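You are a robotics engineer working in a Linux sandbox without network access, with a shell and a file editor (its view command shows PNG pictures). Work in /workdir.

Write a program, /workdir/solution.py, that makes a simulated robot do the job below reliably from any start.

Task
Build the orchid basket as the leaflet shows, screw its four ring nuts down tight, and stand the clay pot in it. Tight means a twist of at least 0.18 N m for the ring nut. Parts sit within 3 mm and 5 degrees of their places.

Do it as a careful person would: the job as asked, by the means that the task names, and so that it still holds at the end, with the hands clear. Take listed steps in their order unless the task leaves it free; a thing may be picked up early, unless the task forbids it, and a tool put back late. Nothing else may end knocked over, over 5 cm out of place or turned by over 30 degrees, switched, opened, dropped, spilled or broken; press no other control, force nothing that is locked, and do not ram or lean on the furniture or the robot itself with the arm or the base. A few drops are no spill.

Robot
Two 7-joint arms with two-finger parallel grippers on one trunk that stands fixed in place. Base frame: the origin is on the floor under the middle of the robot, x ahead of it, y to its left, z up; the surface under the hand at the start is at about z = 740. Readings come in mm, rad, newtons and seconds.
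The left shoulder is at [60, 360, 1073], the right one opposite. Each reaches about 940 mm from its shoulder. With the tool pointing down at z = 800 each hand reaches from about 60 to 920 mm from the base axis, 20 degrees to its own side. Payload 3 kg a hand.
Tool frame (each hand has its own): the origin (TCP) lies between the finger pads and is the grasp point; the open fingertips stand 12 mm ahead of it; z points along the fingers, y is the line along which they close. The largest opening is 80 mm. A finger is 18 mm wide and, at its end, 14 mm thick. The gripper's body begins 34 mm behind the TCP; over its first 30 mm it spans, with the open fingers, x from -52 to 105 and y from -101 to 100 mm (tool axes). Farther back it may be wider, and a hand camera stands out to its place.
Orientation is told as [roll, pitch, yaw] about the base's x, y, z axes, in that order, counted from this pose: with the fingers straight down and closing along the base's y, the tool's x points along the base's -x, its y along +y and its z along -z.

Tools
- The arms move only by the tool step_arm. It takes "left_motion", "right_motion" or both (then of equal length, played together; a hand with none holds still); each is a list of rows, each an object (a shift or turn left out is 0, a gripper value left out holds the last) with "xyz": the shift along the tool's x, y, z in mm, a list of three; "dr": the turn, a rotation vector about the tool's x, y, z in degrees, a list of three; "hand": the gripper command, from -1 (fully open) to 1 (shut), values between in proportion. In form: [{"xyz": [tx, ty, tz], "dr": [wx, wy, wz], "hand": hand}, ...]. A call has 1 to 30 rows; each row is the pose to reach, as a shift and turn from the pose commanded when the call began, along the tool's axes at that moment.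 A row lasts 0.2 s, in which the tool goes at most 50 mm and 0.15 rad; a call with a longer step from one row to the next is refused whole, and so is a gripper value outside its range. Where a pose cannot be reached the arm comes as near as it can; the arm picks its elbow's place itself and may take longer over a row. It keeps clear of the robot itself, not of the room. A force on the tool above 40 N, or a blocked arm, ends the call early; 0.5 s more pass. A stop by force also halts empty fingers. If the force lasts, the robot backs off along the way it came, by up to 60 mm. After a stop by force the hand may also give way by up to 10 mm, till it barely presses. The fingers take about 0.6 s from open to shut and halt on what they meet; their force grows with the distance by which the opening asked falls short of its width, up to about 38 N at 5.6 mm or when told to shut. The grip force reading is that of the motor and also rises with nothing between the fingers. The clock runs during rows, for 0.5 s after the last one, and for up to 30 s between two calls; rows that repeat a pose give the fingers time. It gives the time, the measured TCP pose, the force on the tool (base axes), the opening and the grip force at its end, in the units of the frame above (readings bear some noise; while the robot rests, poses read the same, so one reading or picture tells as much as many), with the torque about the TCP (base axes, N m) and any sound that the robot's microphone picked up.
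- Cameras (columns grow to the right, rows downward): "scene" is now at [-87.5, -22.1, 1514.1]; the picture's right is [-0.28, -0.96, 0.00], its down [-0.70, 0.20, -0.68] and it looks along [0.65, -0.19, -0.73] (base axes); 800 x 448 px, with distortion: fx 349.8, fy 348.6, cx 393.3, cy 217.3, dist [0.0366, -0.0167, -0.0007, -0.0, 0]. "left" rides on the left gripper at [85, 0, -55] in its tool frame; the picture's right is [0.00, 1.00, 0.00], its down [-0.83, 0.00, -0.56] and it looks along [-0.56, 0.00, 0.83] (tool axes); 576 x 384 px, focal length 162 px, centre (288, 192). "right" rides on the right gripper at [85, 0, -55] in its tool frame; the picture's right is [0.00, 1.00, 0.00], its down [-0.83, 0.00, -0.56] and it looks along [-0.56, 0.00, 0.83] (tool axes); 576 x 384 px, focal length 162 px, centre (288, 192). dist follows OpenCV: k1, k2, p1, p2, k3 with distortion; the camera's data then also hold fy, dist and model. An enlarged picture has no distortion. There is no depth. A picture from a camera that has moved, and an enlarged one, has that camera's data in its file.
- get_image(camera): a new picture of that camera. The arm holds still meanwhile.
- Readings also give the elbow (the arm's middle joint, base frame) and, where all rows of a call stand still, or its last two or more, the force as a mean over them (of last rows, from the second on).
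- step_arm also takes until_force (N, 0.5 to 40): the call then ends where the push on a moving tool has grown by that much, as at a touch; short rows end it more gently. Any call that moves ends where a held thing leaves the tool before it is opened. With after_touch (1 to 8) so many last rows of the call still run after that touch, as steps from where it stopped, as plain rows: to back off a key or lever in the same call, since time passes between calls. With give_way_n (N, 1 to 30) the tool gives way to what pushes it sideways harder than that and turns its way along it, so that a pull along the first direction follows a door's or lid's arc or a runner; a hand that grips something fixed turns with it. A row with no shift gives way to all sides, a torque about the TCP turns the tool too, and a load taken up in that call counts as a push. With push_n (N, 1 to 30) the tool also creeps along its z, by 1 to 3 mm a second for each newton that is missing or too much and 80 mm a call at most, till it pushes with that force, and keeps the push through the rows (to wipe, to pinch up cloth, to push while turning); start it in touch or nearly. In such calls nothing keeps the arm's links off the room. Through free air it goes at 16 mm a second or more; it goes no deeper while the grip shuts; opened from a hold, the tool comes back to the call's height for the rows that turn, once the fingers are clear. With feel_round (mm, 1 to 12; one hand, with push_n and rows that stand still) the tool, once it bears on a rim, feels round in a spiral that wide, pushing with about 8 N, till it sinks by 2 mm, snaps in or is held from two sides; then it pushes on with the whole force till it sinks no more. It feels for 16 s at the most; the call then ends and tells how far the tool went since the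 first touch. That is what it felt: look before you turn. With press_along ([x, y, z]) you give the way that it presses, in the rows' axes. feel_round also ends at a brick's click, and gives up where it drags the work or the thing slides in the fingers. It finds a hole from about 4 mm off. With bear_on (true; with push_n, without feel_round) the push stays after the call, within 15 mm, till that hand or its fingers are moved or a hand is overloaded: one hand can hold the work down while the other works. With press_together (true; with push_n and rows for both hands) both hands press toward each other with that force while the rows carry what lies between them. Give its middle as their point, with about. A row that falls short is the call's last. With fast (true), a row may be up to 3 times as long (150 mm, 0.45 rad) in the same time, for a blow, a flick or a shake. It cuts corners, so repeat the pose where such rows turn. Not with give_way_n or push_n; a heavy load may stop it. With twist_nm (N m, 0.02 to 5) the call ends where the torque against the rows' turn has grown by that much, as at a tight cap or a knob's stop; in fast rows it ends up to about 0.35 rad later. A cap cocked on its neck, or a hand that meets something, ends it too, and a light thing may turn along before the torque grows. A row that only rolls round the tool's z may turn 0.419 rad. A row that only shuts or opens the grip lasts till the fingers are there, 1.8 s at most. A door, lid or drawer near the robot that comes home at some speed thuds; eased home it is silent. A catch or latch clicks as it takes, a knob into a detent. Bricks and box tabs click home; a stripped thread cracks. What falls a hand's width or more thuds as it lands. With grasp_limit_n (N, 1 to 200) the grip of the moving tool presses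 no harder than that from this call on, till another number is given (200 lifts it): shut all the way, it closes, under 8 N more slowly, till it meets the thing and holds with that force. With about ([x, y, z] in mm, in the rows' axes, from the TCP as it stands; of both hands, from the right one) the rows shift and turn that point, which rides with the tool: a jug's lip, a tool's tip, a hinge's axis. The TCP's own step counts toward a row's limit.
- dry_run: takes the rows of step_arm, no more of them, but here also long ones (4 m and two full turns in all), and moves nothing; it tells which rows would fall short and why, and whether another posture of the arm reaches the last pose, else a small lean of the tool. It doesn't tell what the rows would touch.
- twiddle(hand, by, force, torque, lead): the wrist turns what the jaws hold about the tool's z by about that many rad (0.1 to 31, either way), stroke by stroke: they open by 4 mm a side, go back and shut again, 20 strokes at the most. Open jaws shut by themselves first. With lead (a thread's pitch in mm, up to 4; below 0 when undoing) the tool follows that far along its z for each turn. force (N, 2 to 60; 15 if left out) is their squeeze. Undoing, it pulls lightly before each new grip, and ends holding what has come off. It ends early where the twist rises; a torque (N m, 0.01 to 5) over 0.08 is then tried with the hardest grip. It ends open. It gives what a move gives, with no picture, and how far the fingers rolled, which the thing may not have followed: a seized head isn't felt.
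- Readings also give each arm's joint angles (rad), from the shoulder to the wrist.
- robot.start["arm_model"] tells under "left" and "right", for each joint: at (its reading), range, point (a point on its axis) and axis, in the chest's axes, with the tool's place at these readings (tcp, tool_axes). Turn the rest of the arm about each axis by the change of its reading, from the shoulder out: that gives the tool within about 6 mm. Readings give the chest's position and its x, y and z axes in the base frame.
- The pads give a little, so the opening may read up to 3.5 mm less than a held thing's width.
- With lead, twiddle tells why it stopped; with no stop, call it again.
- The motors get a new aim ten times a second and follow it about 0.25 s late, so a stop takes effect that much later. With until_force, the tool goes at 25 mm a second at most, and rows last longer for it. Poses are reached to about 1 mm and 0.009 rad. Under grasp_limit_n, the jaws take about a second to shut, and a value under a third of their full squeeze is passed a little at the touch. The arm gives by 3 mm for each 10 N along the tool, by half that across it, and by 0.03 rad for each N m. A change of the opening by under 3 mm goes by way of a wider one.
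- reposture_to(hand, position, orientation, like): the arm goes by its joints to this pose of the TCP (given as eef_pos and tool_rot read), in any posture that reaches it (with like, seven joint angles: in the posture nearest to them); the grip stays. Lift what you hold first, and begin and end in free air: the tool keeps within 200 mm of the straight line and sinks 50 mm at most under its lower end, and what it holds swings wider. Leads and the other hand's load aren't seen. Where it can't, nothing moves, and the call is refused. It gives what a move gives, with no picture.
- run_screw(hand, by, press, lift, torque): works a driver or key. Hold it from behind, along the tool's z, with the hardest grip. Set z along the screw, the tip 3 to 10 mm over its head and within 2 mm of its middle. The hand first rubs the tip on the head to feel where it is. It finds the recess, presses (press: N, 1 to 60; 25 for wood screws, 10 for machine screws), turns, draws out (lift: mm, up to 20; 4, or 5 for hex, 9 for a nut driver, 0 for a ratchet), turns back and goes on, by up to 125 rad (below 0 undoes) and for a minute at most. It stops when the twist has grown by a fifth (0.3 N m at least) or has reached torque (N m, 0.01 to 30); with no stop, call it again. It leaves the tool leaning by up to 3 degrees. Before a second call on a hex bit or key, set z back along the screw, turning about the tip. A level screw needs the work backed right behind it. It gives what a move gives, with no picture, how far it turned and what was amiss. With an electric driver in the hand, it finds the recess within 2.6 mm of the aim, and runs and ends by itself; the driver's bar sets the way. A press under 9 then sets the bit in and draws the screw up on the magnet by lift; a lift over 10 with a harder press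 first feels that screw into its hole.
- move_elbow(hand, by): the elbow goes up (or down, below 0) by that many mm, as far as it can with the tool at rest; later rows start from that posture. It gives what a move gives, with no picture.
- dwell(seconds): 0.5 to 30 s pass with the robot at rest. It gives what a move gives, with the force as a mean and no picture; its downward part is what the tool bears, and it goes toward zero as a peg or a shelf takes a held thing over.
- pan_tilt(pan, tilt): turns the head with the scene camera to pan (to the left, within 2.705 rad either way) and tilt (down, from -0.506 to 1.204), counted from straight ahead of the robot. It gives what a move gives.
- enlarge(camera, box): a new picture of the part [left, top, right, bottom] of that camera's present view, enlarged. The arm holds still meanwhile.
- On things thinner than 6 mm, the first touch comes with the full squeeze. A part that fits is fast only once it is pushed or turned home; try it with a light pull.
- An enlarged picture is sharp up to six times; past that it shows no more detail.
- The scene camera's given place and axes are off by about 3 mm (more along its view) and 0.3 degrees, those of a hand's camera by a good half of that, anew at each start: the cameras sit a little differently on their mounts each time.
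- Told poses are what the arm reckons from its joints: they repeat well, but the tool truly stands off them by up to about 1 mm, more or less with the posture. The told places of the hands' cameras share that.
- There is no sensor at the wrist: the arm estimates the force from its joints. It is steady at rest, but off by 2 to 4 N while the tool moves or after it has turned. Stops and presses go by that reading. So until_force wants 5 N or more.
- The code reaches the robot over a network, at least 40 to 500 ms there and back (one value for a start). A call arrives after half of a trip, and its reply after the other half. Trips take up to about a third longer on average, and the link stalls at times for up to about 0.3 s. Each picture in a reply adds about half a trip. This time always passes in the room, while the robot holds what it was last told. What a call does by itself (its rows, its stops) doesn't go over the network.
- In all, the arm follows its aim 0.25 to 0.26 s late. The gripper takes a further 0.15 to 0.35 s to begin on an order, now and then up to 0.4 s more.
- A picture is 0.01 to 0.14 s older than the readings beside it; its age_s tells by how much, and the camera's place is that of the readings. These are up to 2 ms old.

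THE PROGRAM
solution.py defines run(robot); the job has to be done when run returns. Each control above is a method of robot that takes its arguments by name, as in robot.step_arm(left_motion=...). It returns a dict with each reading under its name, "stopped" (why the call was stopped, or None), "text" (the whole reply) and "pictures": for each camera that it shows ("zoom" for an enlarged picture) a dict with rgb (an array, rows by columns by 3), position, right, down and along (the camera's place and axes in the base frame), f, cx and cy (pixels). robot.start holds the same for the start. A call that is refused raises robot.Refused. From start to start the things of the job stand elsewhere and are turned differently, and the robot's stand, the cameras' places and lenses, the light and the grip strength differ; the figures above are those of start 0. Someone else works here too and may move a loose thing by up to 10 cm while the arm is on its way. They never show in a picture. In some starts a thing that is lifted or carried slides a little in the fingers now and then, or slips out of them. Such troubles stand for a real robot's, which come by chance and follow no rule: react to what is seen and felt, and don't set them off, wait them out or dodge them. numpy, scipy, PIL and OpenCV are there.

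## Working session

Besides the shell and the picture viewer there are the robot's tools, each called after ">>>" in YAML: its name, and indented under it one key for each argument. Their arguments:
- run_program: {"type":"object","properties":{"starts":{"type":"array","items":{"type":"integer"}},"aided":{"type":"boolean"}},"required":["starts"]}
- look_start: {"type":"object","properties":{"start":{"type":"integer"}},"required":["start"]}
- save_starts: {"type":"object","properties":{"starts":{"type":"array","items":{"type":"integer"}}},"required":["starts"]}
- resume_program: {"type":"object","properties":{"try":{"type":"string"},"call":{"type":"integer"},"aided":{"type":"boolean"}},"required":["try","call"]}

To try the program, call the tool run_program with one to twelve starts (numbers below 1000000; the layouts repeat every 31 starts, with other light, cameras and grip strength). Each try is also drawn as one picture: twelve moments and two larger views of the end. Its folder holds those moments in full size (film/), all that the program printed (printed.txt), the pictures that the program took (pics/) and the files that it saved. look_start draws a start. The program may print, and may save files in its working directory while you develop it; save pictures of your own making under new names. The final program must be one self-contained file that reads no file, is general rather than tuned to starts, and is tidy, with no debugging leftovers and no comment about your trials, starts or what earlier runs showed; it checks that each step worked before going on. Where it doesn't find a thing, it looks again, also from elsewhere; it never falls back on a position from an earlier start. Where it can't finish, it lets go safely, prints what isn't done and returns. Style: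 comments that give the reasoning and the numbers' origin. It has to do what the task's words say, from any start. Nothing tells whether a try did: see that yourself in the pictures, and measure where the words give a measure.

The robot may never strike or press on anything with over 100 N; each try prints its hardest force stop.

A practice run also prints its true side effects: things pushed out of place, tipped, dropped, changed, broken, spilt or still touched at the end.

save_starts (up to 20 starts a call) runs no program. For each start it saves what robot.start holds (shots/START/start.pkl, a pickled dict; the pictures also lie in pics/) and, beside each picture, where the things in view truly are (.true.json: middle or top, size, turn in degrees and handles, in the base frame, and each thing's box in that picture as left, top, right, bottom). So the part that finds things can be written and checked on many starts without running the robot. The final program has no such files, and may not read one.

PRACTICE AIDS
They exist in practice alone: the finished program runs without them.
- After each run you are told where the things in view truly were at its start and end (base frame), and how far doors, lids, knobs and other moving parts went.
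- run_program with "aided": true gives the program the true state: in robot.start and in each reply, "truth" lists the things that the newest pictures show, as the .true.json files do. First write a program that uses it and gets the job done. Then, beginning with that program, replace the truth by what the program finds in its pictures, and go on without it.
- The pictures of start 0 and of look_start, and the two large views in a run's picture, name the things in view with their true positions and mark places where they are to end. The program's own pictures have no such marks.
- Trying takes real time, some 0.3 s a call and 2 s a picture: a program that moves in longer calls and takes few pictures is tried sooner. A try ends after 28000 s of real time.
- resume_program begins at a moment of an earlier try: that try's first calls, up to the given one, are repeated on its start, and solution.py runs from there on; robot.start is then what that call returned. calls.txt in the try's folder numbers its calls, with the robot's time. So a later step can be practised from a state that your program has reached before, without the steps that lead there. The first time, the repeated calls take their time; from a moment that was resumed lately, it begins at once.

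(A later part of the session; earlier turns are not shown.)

```bash
cd /workdir; cat dev/src/20_survey.py
```

```text
# ---------------------------------------------------------------- finding things
SHAPES = {'dark': slat_shape(WARM), 'pale': slat_shape(PALE), 'nut': nut_shape(),
          'pot': pot_shape(), 'floor': basket_shape()}
SLAT_OVER_WOOD = slat_shape(ANY)
# A true fit explains 0.6 to 0.9 of a shape's edges, a chance one 0.4 at most.
GOOD_FIT = 0.5
LEAN = 0.4                  # a leaflet leans back on its flap by 0.42 to 0.5


class Part:
    """A loose part: its kind, its pose, and how well it was seen."""

    def __init__(self, kind, frame, quality=1.0):
        self.kind, self.frame, self.quality = kind, frame, quality

    def is_slat(self):
        return self.kind in LAYERS

    def solids(self):
        """Boxes round it, as (pose, half sizes)."""
        if self.is_slat():
            return [(self.frame, SLAT)]
        if self.kind == 'floor':
            return floor_solids(self.frame)
        if self.kind == 'nut':
            return [(self.frame @ pose((0, 0, 6)), (9, 9, 6)),
                    (self.frame @ pose((0, 0, RING_AT)), (16, 3, 16))]
        return [(self.frame @ flat(0, 0, POT_HEIGHT / 2, k * math.pi / 4), (POT_RADIUS, 17, 45))
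                for k in range(4)]


def fit_nut(view, frame, reach, height=0):
    """Fit a standing nut, whichever way its ring is turned."""
    return max((fit(view, SHAPES['nut'], frame @ flat(0, 0, 0, k * math.pi / 5),
                    (reach, reach, height, 0, 0, 0.32)) for k in range(-2, 3)), key=lambda r: r[1])


class Plan:
    """A picture redrawn as seen from straight above, for things at one height."""
    CELL = 2.0

    def __init__(self, view, height):
        self.view, self.height = view, height
        rim = np.array([view.point(np.array(corner) * view.size, height)
                        for corner in itertools.product((0, 1), repeat=2)])
        low = np.maximum(rim.min(0)[:2], view.eye[:2] - 520)
        high = np.minimum(rim.max(0)[:2], view.eye[:2] + 520)
        self.x, self.y = (np.arange(a, b, self.CELL) for a, b in zip(low, high))
        self.points = np.stack(np.meshgrid(self.x, self.y, [height], indexing='ij'), -1)[:, :, 0]
        self.pixels = view.project(self.points)
        self.valid = ((self.pixels > 1) & (self.pixels < view.size - 2)).all(-1)

    def draw(self, image):
        return sample(image, self.pixels, cv2.BORDER_CONSTANT)

    def matches(self, mask, template, least, most):
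        """The best (score, x, y, yaw) of a template of (x, y, half x, half y, weight)
        rectangles, each of which counts with the mean of the mask under it."""
        reach = max(math.hypot(abs(x) + dx, abs(y) + dy) for x, y, dx, dy, _ in template)
        axis = np.arange(-int(reach / self.CELL), int(reach / self.CELL) + 1) * self.CELL
        u, v = np.meshgrid(axis, axis, indexing='ij')
        mask = self.draw(mask)
        yaws = np.arange(36) * math.pi / 36
        scores = []
        for yaw in yaws:
            a, b = u * math.cos(yaw) + v * math.sin(yaw), v * math.cos(yaw) - u * math.sin(yaw)
            kernel = np.zeros(u.shape, np.float32)
            for x, y, dx, dy, weight in template:
                inside = (abs(a - x) <= dx) & (abs(b - y) <= dy)
                kernel += inside * np.float32(weight / inside.sum())
            scores.append(cv2.filter2D(mask, -1, kernel, borderType=cv2.BORDER_CONSTANT))
        best, turn = np.max(scores, 0), np.argmax(scores, 0)
        peaks = np.argwhere((best > least) & (best >= cv2.dilate(best, np.ones((15, 15)))))
        return sorted(((best[i, j], self.x[i], self.y[j], yaws[turn[i, j]]) for i, j in peaks),
                      reverse=True)[:most]


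class Sighting:
    """The search for the kit's parts in one picture of the table."""

    def __init__(self, view):
        self.view = view
        # The grey table fills most of any picture, so its tones are the medians.
        self.table = np.median(view.tones[::4, ::4].reshape(-1, 3), 0)
        self.light, self.yellow, self.red = cv2.split(view.tones - self.table)
        # Wood is 0.15 to 0.45 yellower than the table; where the light burns pale
        # wood white, it still is a narrow bright strip.
        strips = cv2.morphologyEx(self.light, cv2.MORPH_TOPHAT, np.ones((31, 31)))
        strips *= view.rgb[..., 1] > 215
        self.wood = np.clip(np.maximum(self.yellow / 0.2, strips / 0.15), 0, 1)
        # Brass is 0.3 to 0.7 more yellow than red, wood 0.27 at most.
        self.brass = np.clip((self.yellow - self.red - 0.26) / 0.1, 0, 1)

    def leave_out(self, solids):
        """Search no more where these boxes stand."""
        free = 1 - outline(self.view, solids, 3)
        self.wood, self.brass = self.wood * free, self.brass * free

    def slat_kind(self, frame):
        """Dark wood is as red as it is yellow; pale wood is yellower, or brighter."""
        points = apply(frame, [(x, y, SLAT[2]) for x in range(-55, 56, 5) for y in (-4, 4)])
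        seen = self.view.shows(points)
        points = points[seen] if seen.any() else points
        tones = sample(self.view.tones, self.view.project(points)[None])[0] - self.table
        light, yellow, red = np.median(tones, 0)
        return 'dark' if red > 0.6 * yellow and red > 0.1 + 0.1 * light else 'pale'

    def slats(self):
        template = [(0, 0, 76, 7, 1), (0, 20, 76, 3, -0.3), (0, -20, 76, 3, -0.3),
                    (91, 0, 5, 7, -0.2), (-91, 0, 5, 7, -0.2)]
        found = []
        for _, x, y, yaw in Plan(self.view, TABLE + 10).matches(self.wood, template, 0.45, 20):
            frame = flat(x, y, TABLE + SLAT[2], yaw)
            frame, quality = fit(self.view, SHAPES[self.slat_kind(frame)], frame, (14, 6, 0, 0, 0, 0.07))
            seen = self.view.shows(apply(frame, np.linspace(-1, 1, 20)[:, None] * (80, 0, 0))).mean()
            if quality > GOOD_FIT and seen > 0.7 and self.holes_up(frame):
                found.append(Part(self.slat_kind(frame), frame, quality * (0.5 + 0.5 * seen)))
        return found

    def holes_up(self, frame):
        """Whether a slat shows a hole on top at each end that is in view: a hole is
        darker than the wood beside it by 1 or so, the wood's grain by 0.15."""
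        depths = []
        for x in (-PITCH, PITCH):
            hole = apply(frame, [(x + dx, dy, SLAT[2]) for dx in (-2, 0, 2) for dy in (-2, 0, 2)])
            wood = apply(frame, [(x + dx, dy, SLAT[2]) for dx in (-9, 9) for dy in (-3, 0, 3)])
            if self.view.shows(wood).all():
                hole, wood = (sample(self.light, self.view.project(points)[None])
                              for points in (hole, wood))
                depths.append(np.abs(hole - np.median(wood)).max())
        return bool(depths) and min(depths) > 0.25

    def spots(self, mask, height, size, least):
        """Places at a height where a mask is densest over about this size."""
        plan = Plan(self.view, height)
        dense = cv2.GaussianBlur(plan.draw(mask), (0, 0), size / 3 / plan.CELL)
        window = np.ones((int(size / plan.CELL) | 1,) * 2)
        peaks = np.argwhere((dense > least) & (dense >= cv2.dilate(dense, window)))
        return [plan.points[i, j, :2] for i, j in sorted(peaks, key=lambda p: -dense[p[0], p[1]])]

    def nuts(self):
        found = [Part('nut', *fit_nut(self.view, flat(x, y, TABLE, 0), 8))
                 for x, y in self.spots(self.brass, TABLE + 20, 24, 0.1)[:8]]
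        return [nut for nut in found if nut.quality > GOOD_FIT]

    def pots(self):
        clay = np.clip((self.red - 0.36) / 0.08, 0, 1)      # clay 0.55, dark wood 0.35 at most
        found = [Part('pot', *fit(self.view, SHAPES['pot'], flat(x, y, TABLE, 0), (22, 22, 0, 0, 0, 0)))
                 for x, y in self.spots(clay, TABLE + 65, 80, 0.5)[:2]]
        return [pot for pot in found if pot.quality > GOOD_FIT]

    def parts(self):
        return self.slats() + self.nuts() + self.pots()

    def basket(self, slats, before):
        """The pose of the basket with these slats on it, and the quality of the fit."""
        template = [(0, 0, 48, 75, 0.5), (0, 66, 80, 8, 0.25), (0, -66, 80, 8, 0.25),
                    (0, 98, 80, 6, -0.25), (0, -98, 80, 6, -0.25)]
        if slats:
            template += [(98, 0, 6, 80, -0.25), (-98, 0, 6, 80, -0.25)]
        else:
            template += [(68, 0, 12, 45, -0.25), (-68, 0, 12, 45, -0.25)]
        plan = Plan(self.view, TABLE + 20 + 4 * len(slats))
        shape, fits = basket_shape(slats), [(np.eye(4), 0.0)]
        for _, x, y, yaw in plan.matches(self.wood, template, 0.3, 3):
            if slats:       # its outline then no longer tells its four sides apart
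                yaw = yaw_of(before) + wrap(yaw - yaw_of(before), math.pi / 2)
            fits.append(fit(self.view, shape, flat(x, y, TABLE, yaw), (16, 16, 0, 0, 0, 0.12)))
        return max(fits, key=lambda result: result[1])


def basket_solid(frame, height=ROD_TOP):
    return frame @ pose((0, 0, height / 2)), (80, 80, height / 2)


def floor_solids(frame):
    """The bare floor and its rods."""
    return [basket_solid(frame, FLOOR_TOP)] + \
        [(frame @ pose(rod + UP * ROD_TOP / 2), (3, 3, ROD_TOP / 2)) for rod in RODS]


def outline(view, solids, margin):
    """A mask of the pixels that these boxes cover."""
    mask = np.zeros(view.size[::-1], np.float32)
    for frame, half in solids:
        points = apply(frame, corners((0, 0, 0), np.add(half, margin)))
        if ((points - view.eye) @ view.axes[2]).min() > 10:
            hull = cv2.convexHull(np.rint(view.project(points)).astype(np.int32))
            cv2.fillConvexPoly(mask, hull, 1)
    return mask


def step_along(image, axis, near, far):
    """The mean over cells near to far ahead, less that over those behind."""
    kernel = np.zeros(2 * far + 1)
    kernel[far + near:], kernel[:far - near + 1] = 1, -1
    return ndimage.correlate1d(image, kernel / (far - near + 1), axis=axis, mode='nearest')


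def find_leaflets(sight, plan, hidden, behind_pot, nearest):
    """A leaflet's foot is a long sharp step from the table to brighter, grey paper."""
    light = plan.draw(sight.light)
    grey = plan.valid & ~hidden & (np.abs(plan.draw(sight.yellow)) < 0.2)
    ink = (plan.draw(sight.yellow) > 0.2) & ~ndimage.binary_dilation(hidden, iterations=2)
    rise = step_along(light, 0, 1, 2)
    foot = cv2.erode(grey.astype(np.uint8), np.ones((7, 1))) & (plan.x > nearest)[:, None]
    foot &= (rise > 0.1) & (rise > 0.4 * step_along(light, 0, 8, 12)) & (step_along(light, 0, 3, 14) > 0.08)
    foot = cv2.morphologyEx(foot, cv2.MORPH_OPEN, np.ones((1, 9)))
    labels, count = ndimage.label(cv2.dilate(foot, np.ones((3, 21))))   # rods break the line
    solids = []
    for label in range(1, count + 1):
        x, y = plan.points[(labels == label) & (foot > 0)][:, :2].T
        if np.ptp(y) < 50:
            continue
        slope, offset = np.polyfit(y, x, 1)
        ends = [y.min(), y.max()]
        # Unlike a shadow's edge, it has drawings behind it, over a tenth of the paper.
        back = plan.x[:, None] - offset - slope * plan.y
        paper = (back > 8) & (back < 64) & (plan.y > ends[0]) & (plan.y < ends[1]) & plan.valid
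        column, row = plan.view.project(np.array([x.mean(), y.mean(), TABLE])).astype(int)
        if abs(slope) > 0.25 or (paper & ink).sum() < 0.05 * paper.sum() \
                or outline(plan.view, solids, 0)[row, column]:
            continue
        for end, way in enumerate((-1, 1)):     # an end behind the pot may lie further on
            for _ in range(8):
                ends[end] += 5 * way * behind_pot[np.abs(plan.x - offset - slope * ends[end]).argmin(),
                                                  np.abs(plan.y - ends[end] - 8 * way).argmin()]
        middle = np.mean(ends)
        base = flat(offset + slope * middle, middle, TABLE, -math.atan(slope))
        solids.append((base @ pose(turn=(0, LEAN, 0)) @ pose((50, 0, 150)),
                       (50, np.ptp(ends) / 2 + 3, 150)))
    return solids


def find_border(sight, plan, hidden, axis, limit):
    """The place, below limit on this axis, of the strongest long step in tone, where a
    wall or the floor begins, and its size.  Shadows are neither long nor coloured."""
    tones = np.where((plan.valid & ~hidden)[..., None], plan.draw(sight.view.tones), np.nan)
    step = np.abs(step_along(tones[..., 1], axis, 2, 6)) + 0.1 * np.abs(step_along(tones[..., 0], axis, 1, 2))
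    step = np.moveaxis(step, axis, 0)
    places = (plan.x, plan.y)[axis]
    rows = np.flatnonzero((np.isfinite(step).sum(1) > 50) & (places < limit))
    if not len(rows):
        return 0.0, 0.0
    sizes = np.nanmedian(step[rows], 1)
    return sizes.max(), places[rows[sizes.argmax()]]


def find_strangers(sight, plan, hidden):
    """Boxes round all that is coloured and not ours.  From above, a thing seems to
    stretch away from the camera by as much as it is tall, which bounds its height."""
    odd = np.maximum(np.abs(plan.draw(sight.yellow)), np.abs(plan.draw(sight.red))) > 0.22
    odd = cv2.morphologyEx((odd & plan.valid & ~hidden).astype(np.uint8), cv2.MORPH_OPEN, np.ones((3, 3)))
    labels, count = ndimage.label(odd)
    eye, solids = sight.view.eye, []
    for label in range(1, count + 1):
        points = plan.points[labels == label][:, :2]
        if len(points) < 25:
            continue
        away = np.hypot(*(points - eye[:2]).T)
        middle, size, angle = cv2.minAreaRect(points.astype(np.float32))
        # Little that lies on a table is much taller than it is wide.
        height = min((eye[2] - TABLE) * (1 - away.min() / away.max()), 1.5 * min(size), 140)
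        solids.append((flat(*middle, TABLE + height / 2, math.radians(angle)),
                       (size[0] / 2, size[1] / 2, height / 2)))
    return solids


class Scene:
    """All that is known of the table."""

    def __init__(self):
        self.parts = []         # loose parts
        self.basket = None      # the floor's pose
        self.slats = []         # (layer, side) of the slats that are on
        self.nuts = []          # numbers of the rods that have their nut
        self.potted = False     # whether the pot is in
        self.leaflets, self.strangers = [], []      # boxes that must not be touched
        self.wall = None        # y of the wall on the right
        self.front = None       # x from which on the table is known to bear

    def add(self, parts):
        """Take in parts; of two sightings in one place the better one stays."""
        kept = []
        for part in sorted(self.parts + parts, key=lambda part: -part.quality):
            inside = self.basket is not None and \
                np.abs(apply(inverse(self.basket), part.frame[:3, 3])[:2]).max() < 78
            spare = sum(other.kind == part.kind for other in kept) >= self.to_place(part.kind)
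            if not (inside or spare or any(same_place(part, other) for other in kept)):
                kept.append(part)
        self.parts = kept

    def basket_solids(self):
        if self.basket is None:
            return []
        solids = floor_solids(self.basket)
        solids += [(self.basket @ slat_place(*place), SLAT) for place in self.slats]
        solids += Part('pot', raised(self.basket, FLOOR_TOP)).solids() * self.potted
        return solids + [(self.basket @ pose(RODS[rod] + UP * (STACK_TOP + 21)), (15, 15, 21))
                         for rod in self.nuts]

    def to_place(self, kind):
        """How many parts of a kind are not on the basket yet."""
        if kind in LAYERS:
            return 2 * LAYERS.count(kind) - sum(LAYERS[layer] == kind for layer, _ in self.slats)
        return len(RODS) - len(self.nuts) if kind == 'nut' else 1 - self.potted

    def loose(self, kind):
        return [part for part in self.parts if part.kind == kind]

    def survey(self, views):
        """Find the basket and the parts anew, and the first time their surroundings."""
        sights = [Sighting(view) for view in views]
        frame, quality = max((sight.basket(self.slats, self.basket) for sight in sights),
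                             key=lambda result: result[1])
        if quality > GOOD_FIT:
            self.basket = frame
        for sight in sights:
            sight.leave_out(self.basket_solids() + self.leaflets + self.strangers)
        self.parts = []
        self.add([part for sight in sights for part in sight.parts()])
        if self.wall is None and self.basket is not None:
            self.survey_room(sights)

    def survey_room(self, sights):
        ours = [solid for part in self.parts for solid in part.solids()]
        ours += floor_solids(self.basket)
        plans = [(sight, Plan(sight.view, TABLE)) for sight in sights]
        walls, fronts = [], []
        for sight, plan in plans:
            hidden = plan.draw(outline(sight.view, ours, 2)) > 0
            pot = outline(sight.view, [box for pot in self.loose('pot') for box in pot.solids()], 0)
            self.leaflets += find_leaflets(sight, plan, hidden, plan.draw(pot) > 0,
                                           self.basket[0, 3] + 60)
            walls.append(find_border(sight, plan, hidden, 1, -450))
            fronts.append(find_border(sight, plan, hidden, 0, 400))
        # A wall is about 0.1 yellower than the table, the floor more; grain makes 0.02.
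        size, self.wall = max(walls)
        if size < 0.04:
            self.wall = min(plan.y[0] for _, plan in plans)
        size, self.front = max(fronts)
        if size < 0.06:
            self.front = min(plan.x[0] for _, plan in plans)
        for sight, plan in plans:
            hidden = plan.draw(outline(sight.view, ours + self.leaflets, 8)) > 0
            hidden |= (plan.x < self.front + 6)[:, None] | (plan.y < self.wall + 12)
            self.strangers += find_strangers(sight, plan, hidden)


def same_place(part, other):
    """Whether two sightings overlap, so that they cannot both be true."""
    return clearance(part.solids(), other.solids()) < -4
```

```bash
cd /workdir; cat dev/src/35_grasps.py dev/src/15_boxes.py
```

```text
# ---------------------------------------------------------------- ways to take a part
RESTING = {'dark': SLAT[2], 'pale': SLAT[2], 'nut': 0, 'pot': 0, 'floor': 0}    # origin heights
FLIPS = (0, math.pi)
PITCHES = np.arange(-5, 6) * 0.14      # a hand that leans toward its shoulder reaches further
FINGERS = 6     # so many of the hand's boxes, the first ones, are its fingers


class Grasp:
    """A way to take a part, in the part's own frame.

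    The fingers close across heading at point, with the hand pitched about the line
    on which they close.  They may come rolled or twisted, as shutting turns the part
    into line: tool is the pose to go to, hold the one after shutting.
    """

    def __init__(self, cost, point, heading, opening, pitch=0, roll=0, twist=0):
        self.cost, self.opening = cost, opening
        base, lean = flat(*point, heading), pose(turn=(0, pitch, 0)) @ DOWN
        self.hold = base @ lean
        self.tool = base @ pose(turn=(0, 0, twist)) @ pose(turn=(roll, 0, 0)) @ lean
        self.solids = placed(self.tool, hand_solids(opening))


def tip_depth(pitch):
    """How far the lowest edge of a pitched finger lies under the TCP."""
    return 12 * math.cos(pitch) + 9.5 * abs(math.sin(pitch))


def slat_grasps():
    """Only an upright hand near the middle fits between the rods; one rod then passes
    inside the camera, which leaves more room with the hand 4 to 14 mm off toward it.
    The fingertips stay 3.5 mm over the table, and open by 4.5 mm a side, or by 2.5."""
    def grasp(along, flip, opening, pitch=0):
        point = (-along * math.cos(flip), 0, 3.5 - SLAT[2] + tip_depth(pitch))
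        return Grasp(abs(along) / 10 + 8 * abs(pitch) + (27 - opening), point, flip, opening, pitch)
    direct = [grasp(*choice) for choice in itertools.product((4, 14), FLIPS, (27, 23))]
    other = [grasp(*choice) for choice in itertools.product(
        (0, -30, 30, -48, 48, -62, 62), FLIPS, (27, 23), PITCHES)]
    return direct, other


def slat_presses():
    """The hand is 200 mm wide, too wide for a slat that lies along the leaflet or the
    wall.  Such a slat, or one out of reach, is drawn out under the shut fingertips,
    which cling to it better than the table does.  They bear on its trailing side, as
    on the leading one they would roll it over."""
    presses = []
    for along, across, heading, pitch in itertools.product(
            (0, -22, 22, -44, 44, -66, 66), (-3.5, 3.5), np.arange(20) * math.pi / 10, PITCHES):
        edge = 9.5 * np.sign(pitch) * math.cos(pitch) - 12 * math.sin(pitch)
        point = (along - edge * math.cos(heading), across - edge * math.sin(heading),
                 SLAT[2] + tip_depth(pitch))
        presses.append(Grasp(abs(along) / 20 + 12 * abs(pitch), point, heading, 0, pitch))
        presses[-1].across = across
    return presses


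def nut_grasps():
    """The pads lie flat on the ring.  From up to 0.5 rad askew they turn it into line;
    from further they may pinch it on edge, which will do to set it down elsewhere."""
    def grasp(flip, twist, pitch=0):
        return Grasp(4 * abs(twist) + 8 * abs(pitch), (0, 0, RING_AT + 1.5), flip,
                     24 + 18 * abs(math.sin(twist)), pitch, twist=twist)
    direct = [grasp(*choice) for choice in itertools.product(FLIPS, np.linspace(-0.5, 0.5, 5))]
    other = [grasp(*choice) for choice in itertools.product(
        FLIPS, np.linspace(-1.5, 1.5, 17), PITCHES)]
    return direct, other


def pot_grasps():
    """The pot is wider than the hand opens, so it is held by its wall, just under the
    rim.  A hand that leans out from the pot tips it up off the table as it shuts."""
    def grasp(around, flip, roll, pitch=0):
        point = (-47.5 * math.sin(around), 47.5 * math.cos(around), POT_HEIGHT - 6)
        return Grasp(20 * roll + 12 * abs(pitch), point, around + flip, 24, pitch,
                     roll=-roll * math.cos(flip))
    choices = list(itertools.product(np.arange(24) * math.pi / 12, FLIPS, (0, 0.12, 0.24)))
    return ([grasp(*choice) for choice in choices],
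            [grasp(*choice, pitch) for choice in choices for pitch in PITCHES[1::2]])


def floor_grasps():
    """The floor hangs level from one rod if the fingers close along its diagonal."""
    return [Grasp(0, rod + (ROD_TOP - 25) * UP, math.atan2(rod[1], rod[0]) + flip + math.pi / 2, 24)
            for rod in RODS for flip in FLIPS]


@functools.lru_cache(maxsize=None)
def grasps_for(kind):
    """A kind's grasps by their use: 'direct' ones hold it as it goes on the basket,
    'other' ones will do to set it down elsewhere, and a 'press' to draw it along."""
    if kind in LAYERS:
        uses = [*slat_grasps(), slat_presses()]
    elif kind == 'floor':
        uses = [[], floor_grasps(), []]
    else:
        uses = [*(nut_grasps() if kind == 'nut' else pot_grasps()), []]
    own = Part(kind, np.eye(4)).solids() + [(pose(-(RESTING[kind] + 50) * UP), (500, 500, 50))]
    return {use: [grasp for grasp in grasps if clearance(grasp.solids[FINGERS:], own) > 0]
            for use, grasps in zip(('direct', 'other', 'press'), uses)}


# ---------------------------------------------------------------- clearances
FAR = 60.0      # gaps wider than this are not worked out


def box_arrays(solids):
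    """Middles, axes and half sizes of a list of (pose, half sizes)."""
    frames = np.array([frame for frame, _ in solids])
    return frames[:, :3, 3], frames[:, :3, :3], np.array([half for _, half in solids], float)


def separations(solids, others):
    """The gap between each box and each other one (below 0 they overlap): the
    widest one along their faces' normals and the cross products of their edges."""
    gaps = np.full((len(solids), len(others)), FAR)
    if not gaps.size:
        return gaps
    (middle, axes, half), (middle2, axes2, half2) = box_arrays(solids), box_arrays(others)
    reach, reach2 = ((np.abs(r) * h[:, None]).sum(2) for r, h in ((axes, half), (axes2, half2)))
    a, b = np.nonzero((np.abs(middle[:, None] - middle2) - reach[:, None] - reach2).max(2) < FAR)
    turn = axes[a].transpose(0, 2, 1) @ axes2[b]
    shift = ((middle2[b] - middle[a])[:, None] @ axes[a])[:, 0]
    size, half, half2 = np.abs(turn), half[a], half2[b]
    first = np.abs(shift) - half - (size * half2[:, None]).sum(2)
    second = np.abs((turn * shift[..., None]).sum(1)) - half2 - (size * half[..., None]).sum(1)
    i, j = [1, 2, 0], [2, 0, 1]
    cross = np.abs(shift[:, j, None] * turn[:, i] - shift[:, i, None] * turn[:, j]) \
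        - half[:, i, None] * size[:, j] - half[:, j, None] * size[:, i] \
        - half2[:, None, i] * size[..., j] - half2[:, None, j] * size[..., i]
    length = np.sqrt(np.maximum(1 - turn ** 2, 0))
    cross = np.where(length > 0.05, cross / np.maximum(length, 0.05), -1e3).reshape(-1, 9)
    gaps[a, b] = np.minimum(np.hstack([first, second, cross]).max(1), FAR)
    return gaps


def clearance(solids, others):
    return separations(solids, others).min(initial=FAR)


def clearances(groups, others):
    """The clearance of each of several lists of boxes."""
    gaps = separations([solid for group in groups for solid in group], others).min(1, initial=FAR)
    starts = np.cumsum([0] + [len(group) for group in groups])[:-1]
    return np.minimum.reduceat(gaps, starts) if groups else gaps


def placed(frame, solids):
    return [(frame @ local, half) for local, half in solids]


def grown(solids, margin):
    return [(frame, np.add(half, margin)) for frame, half in solids]
```

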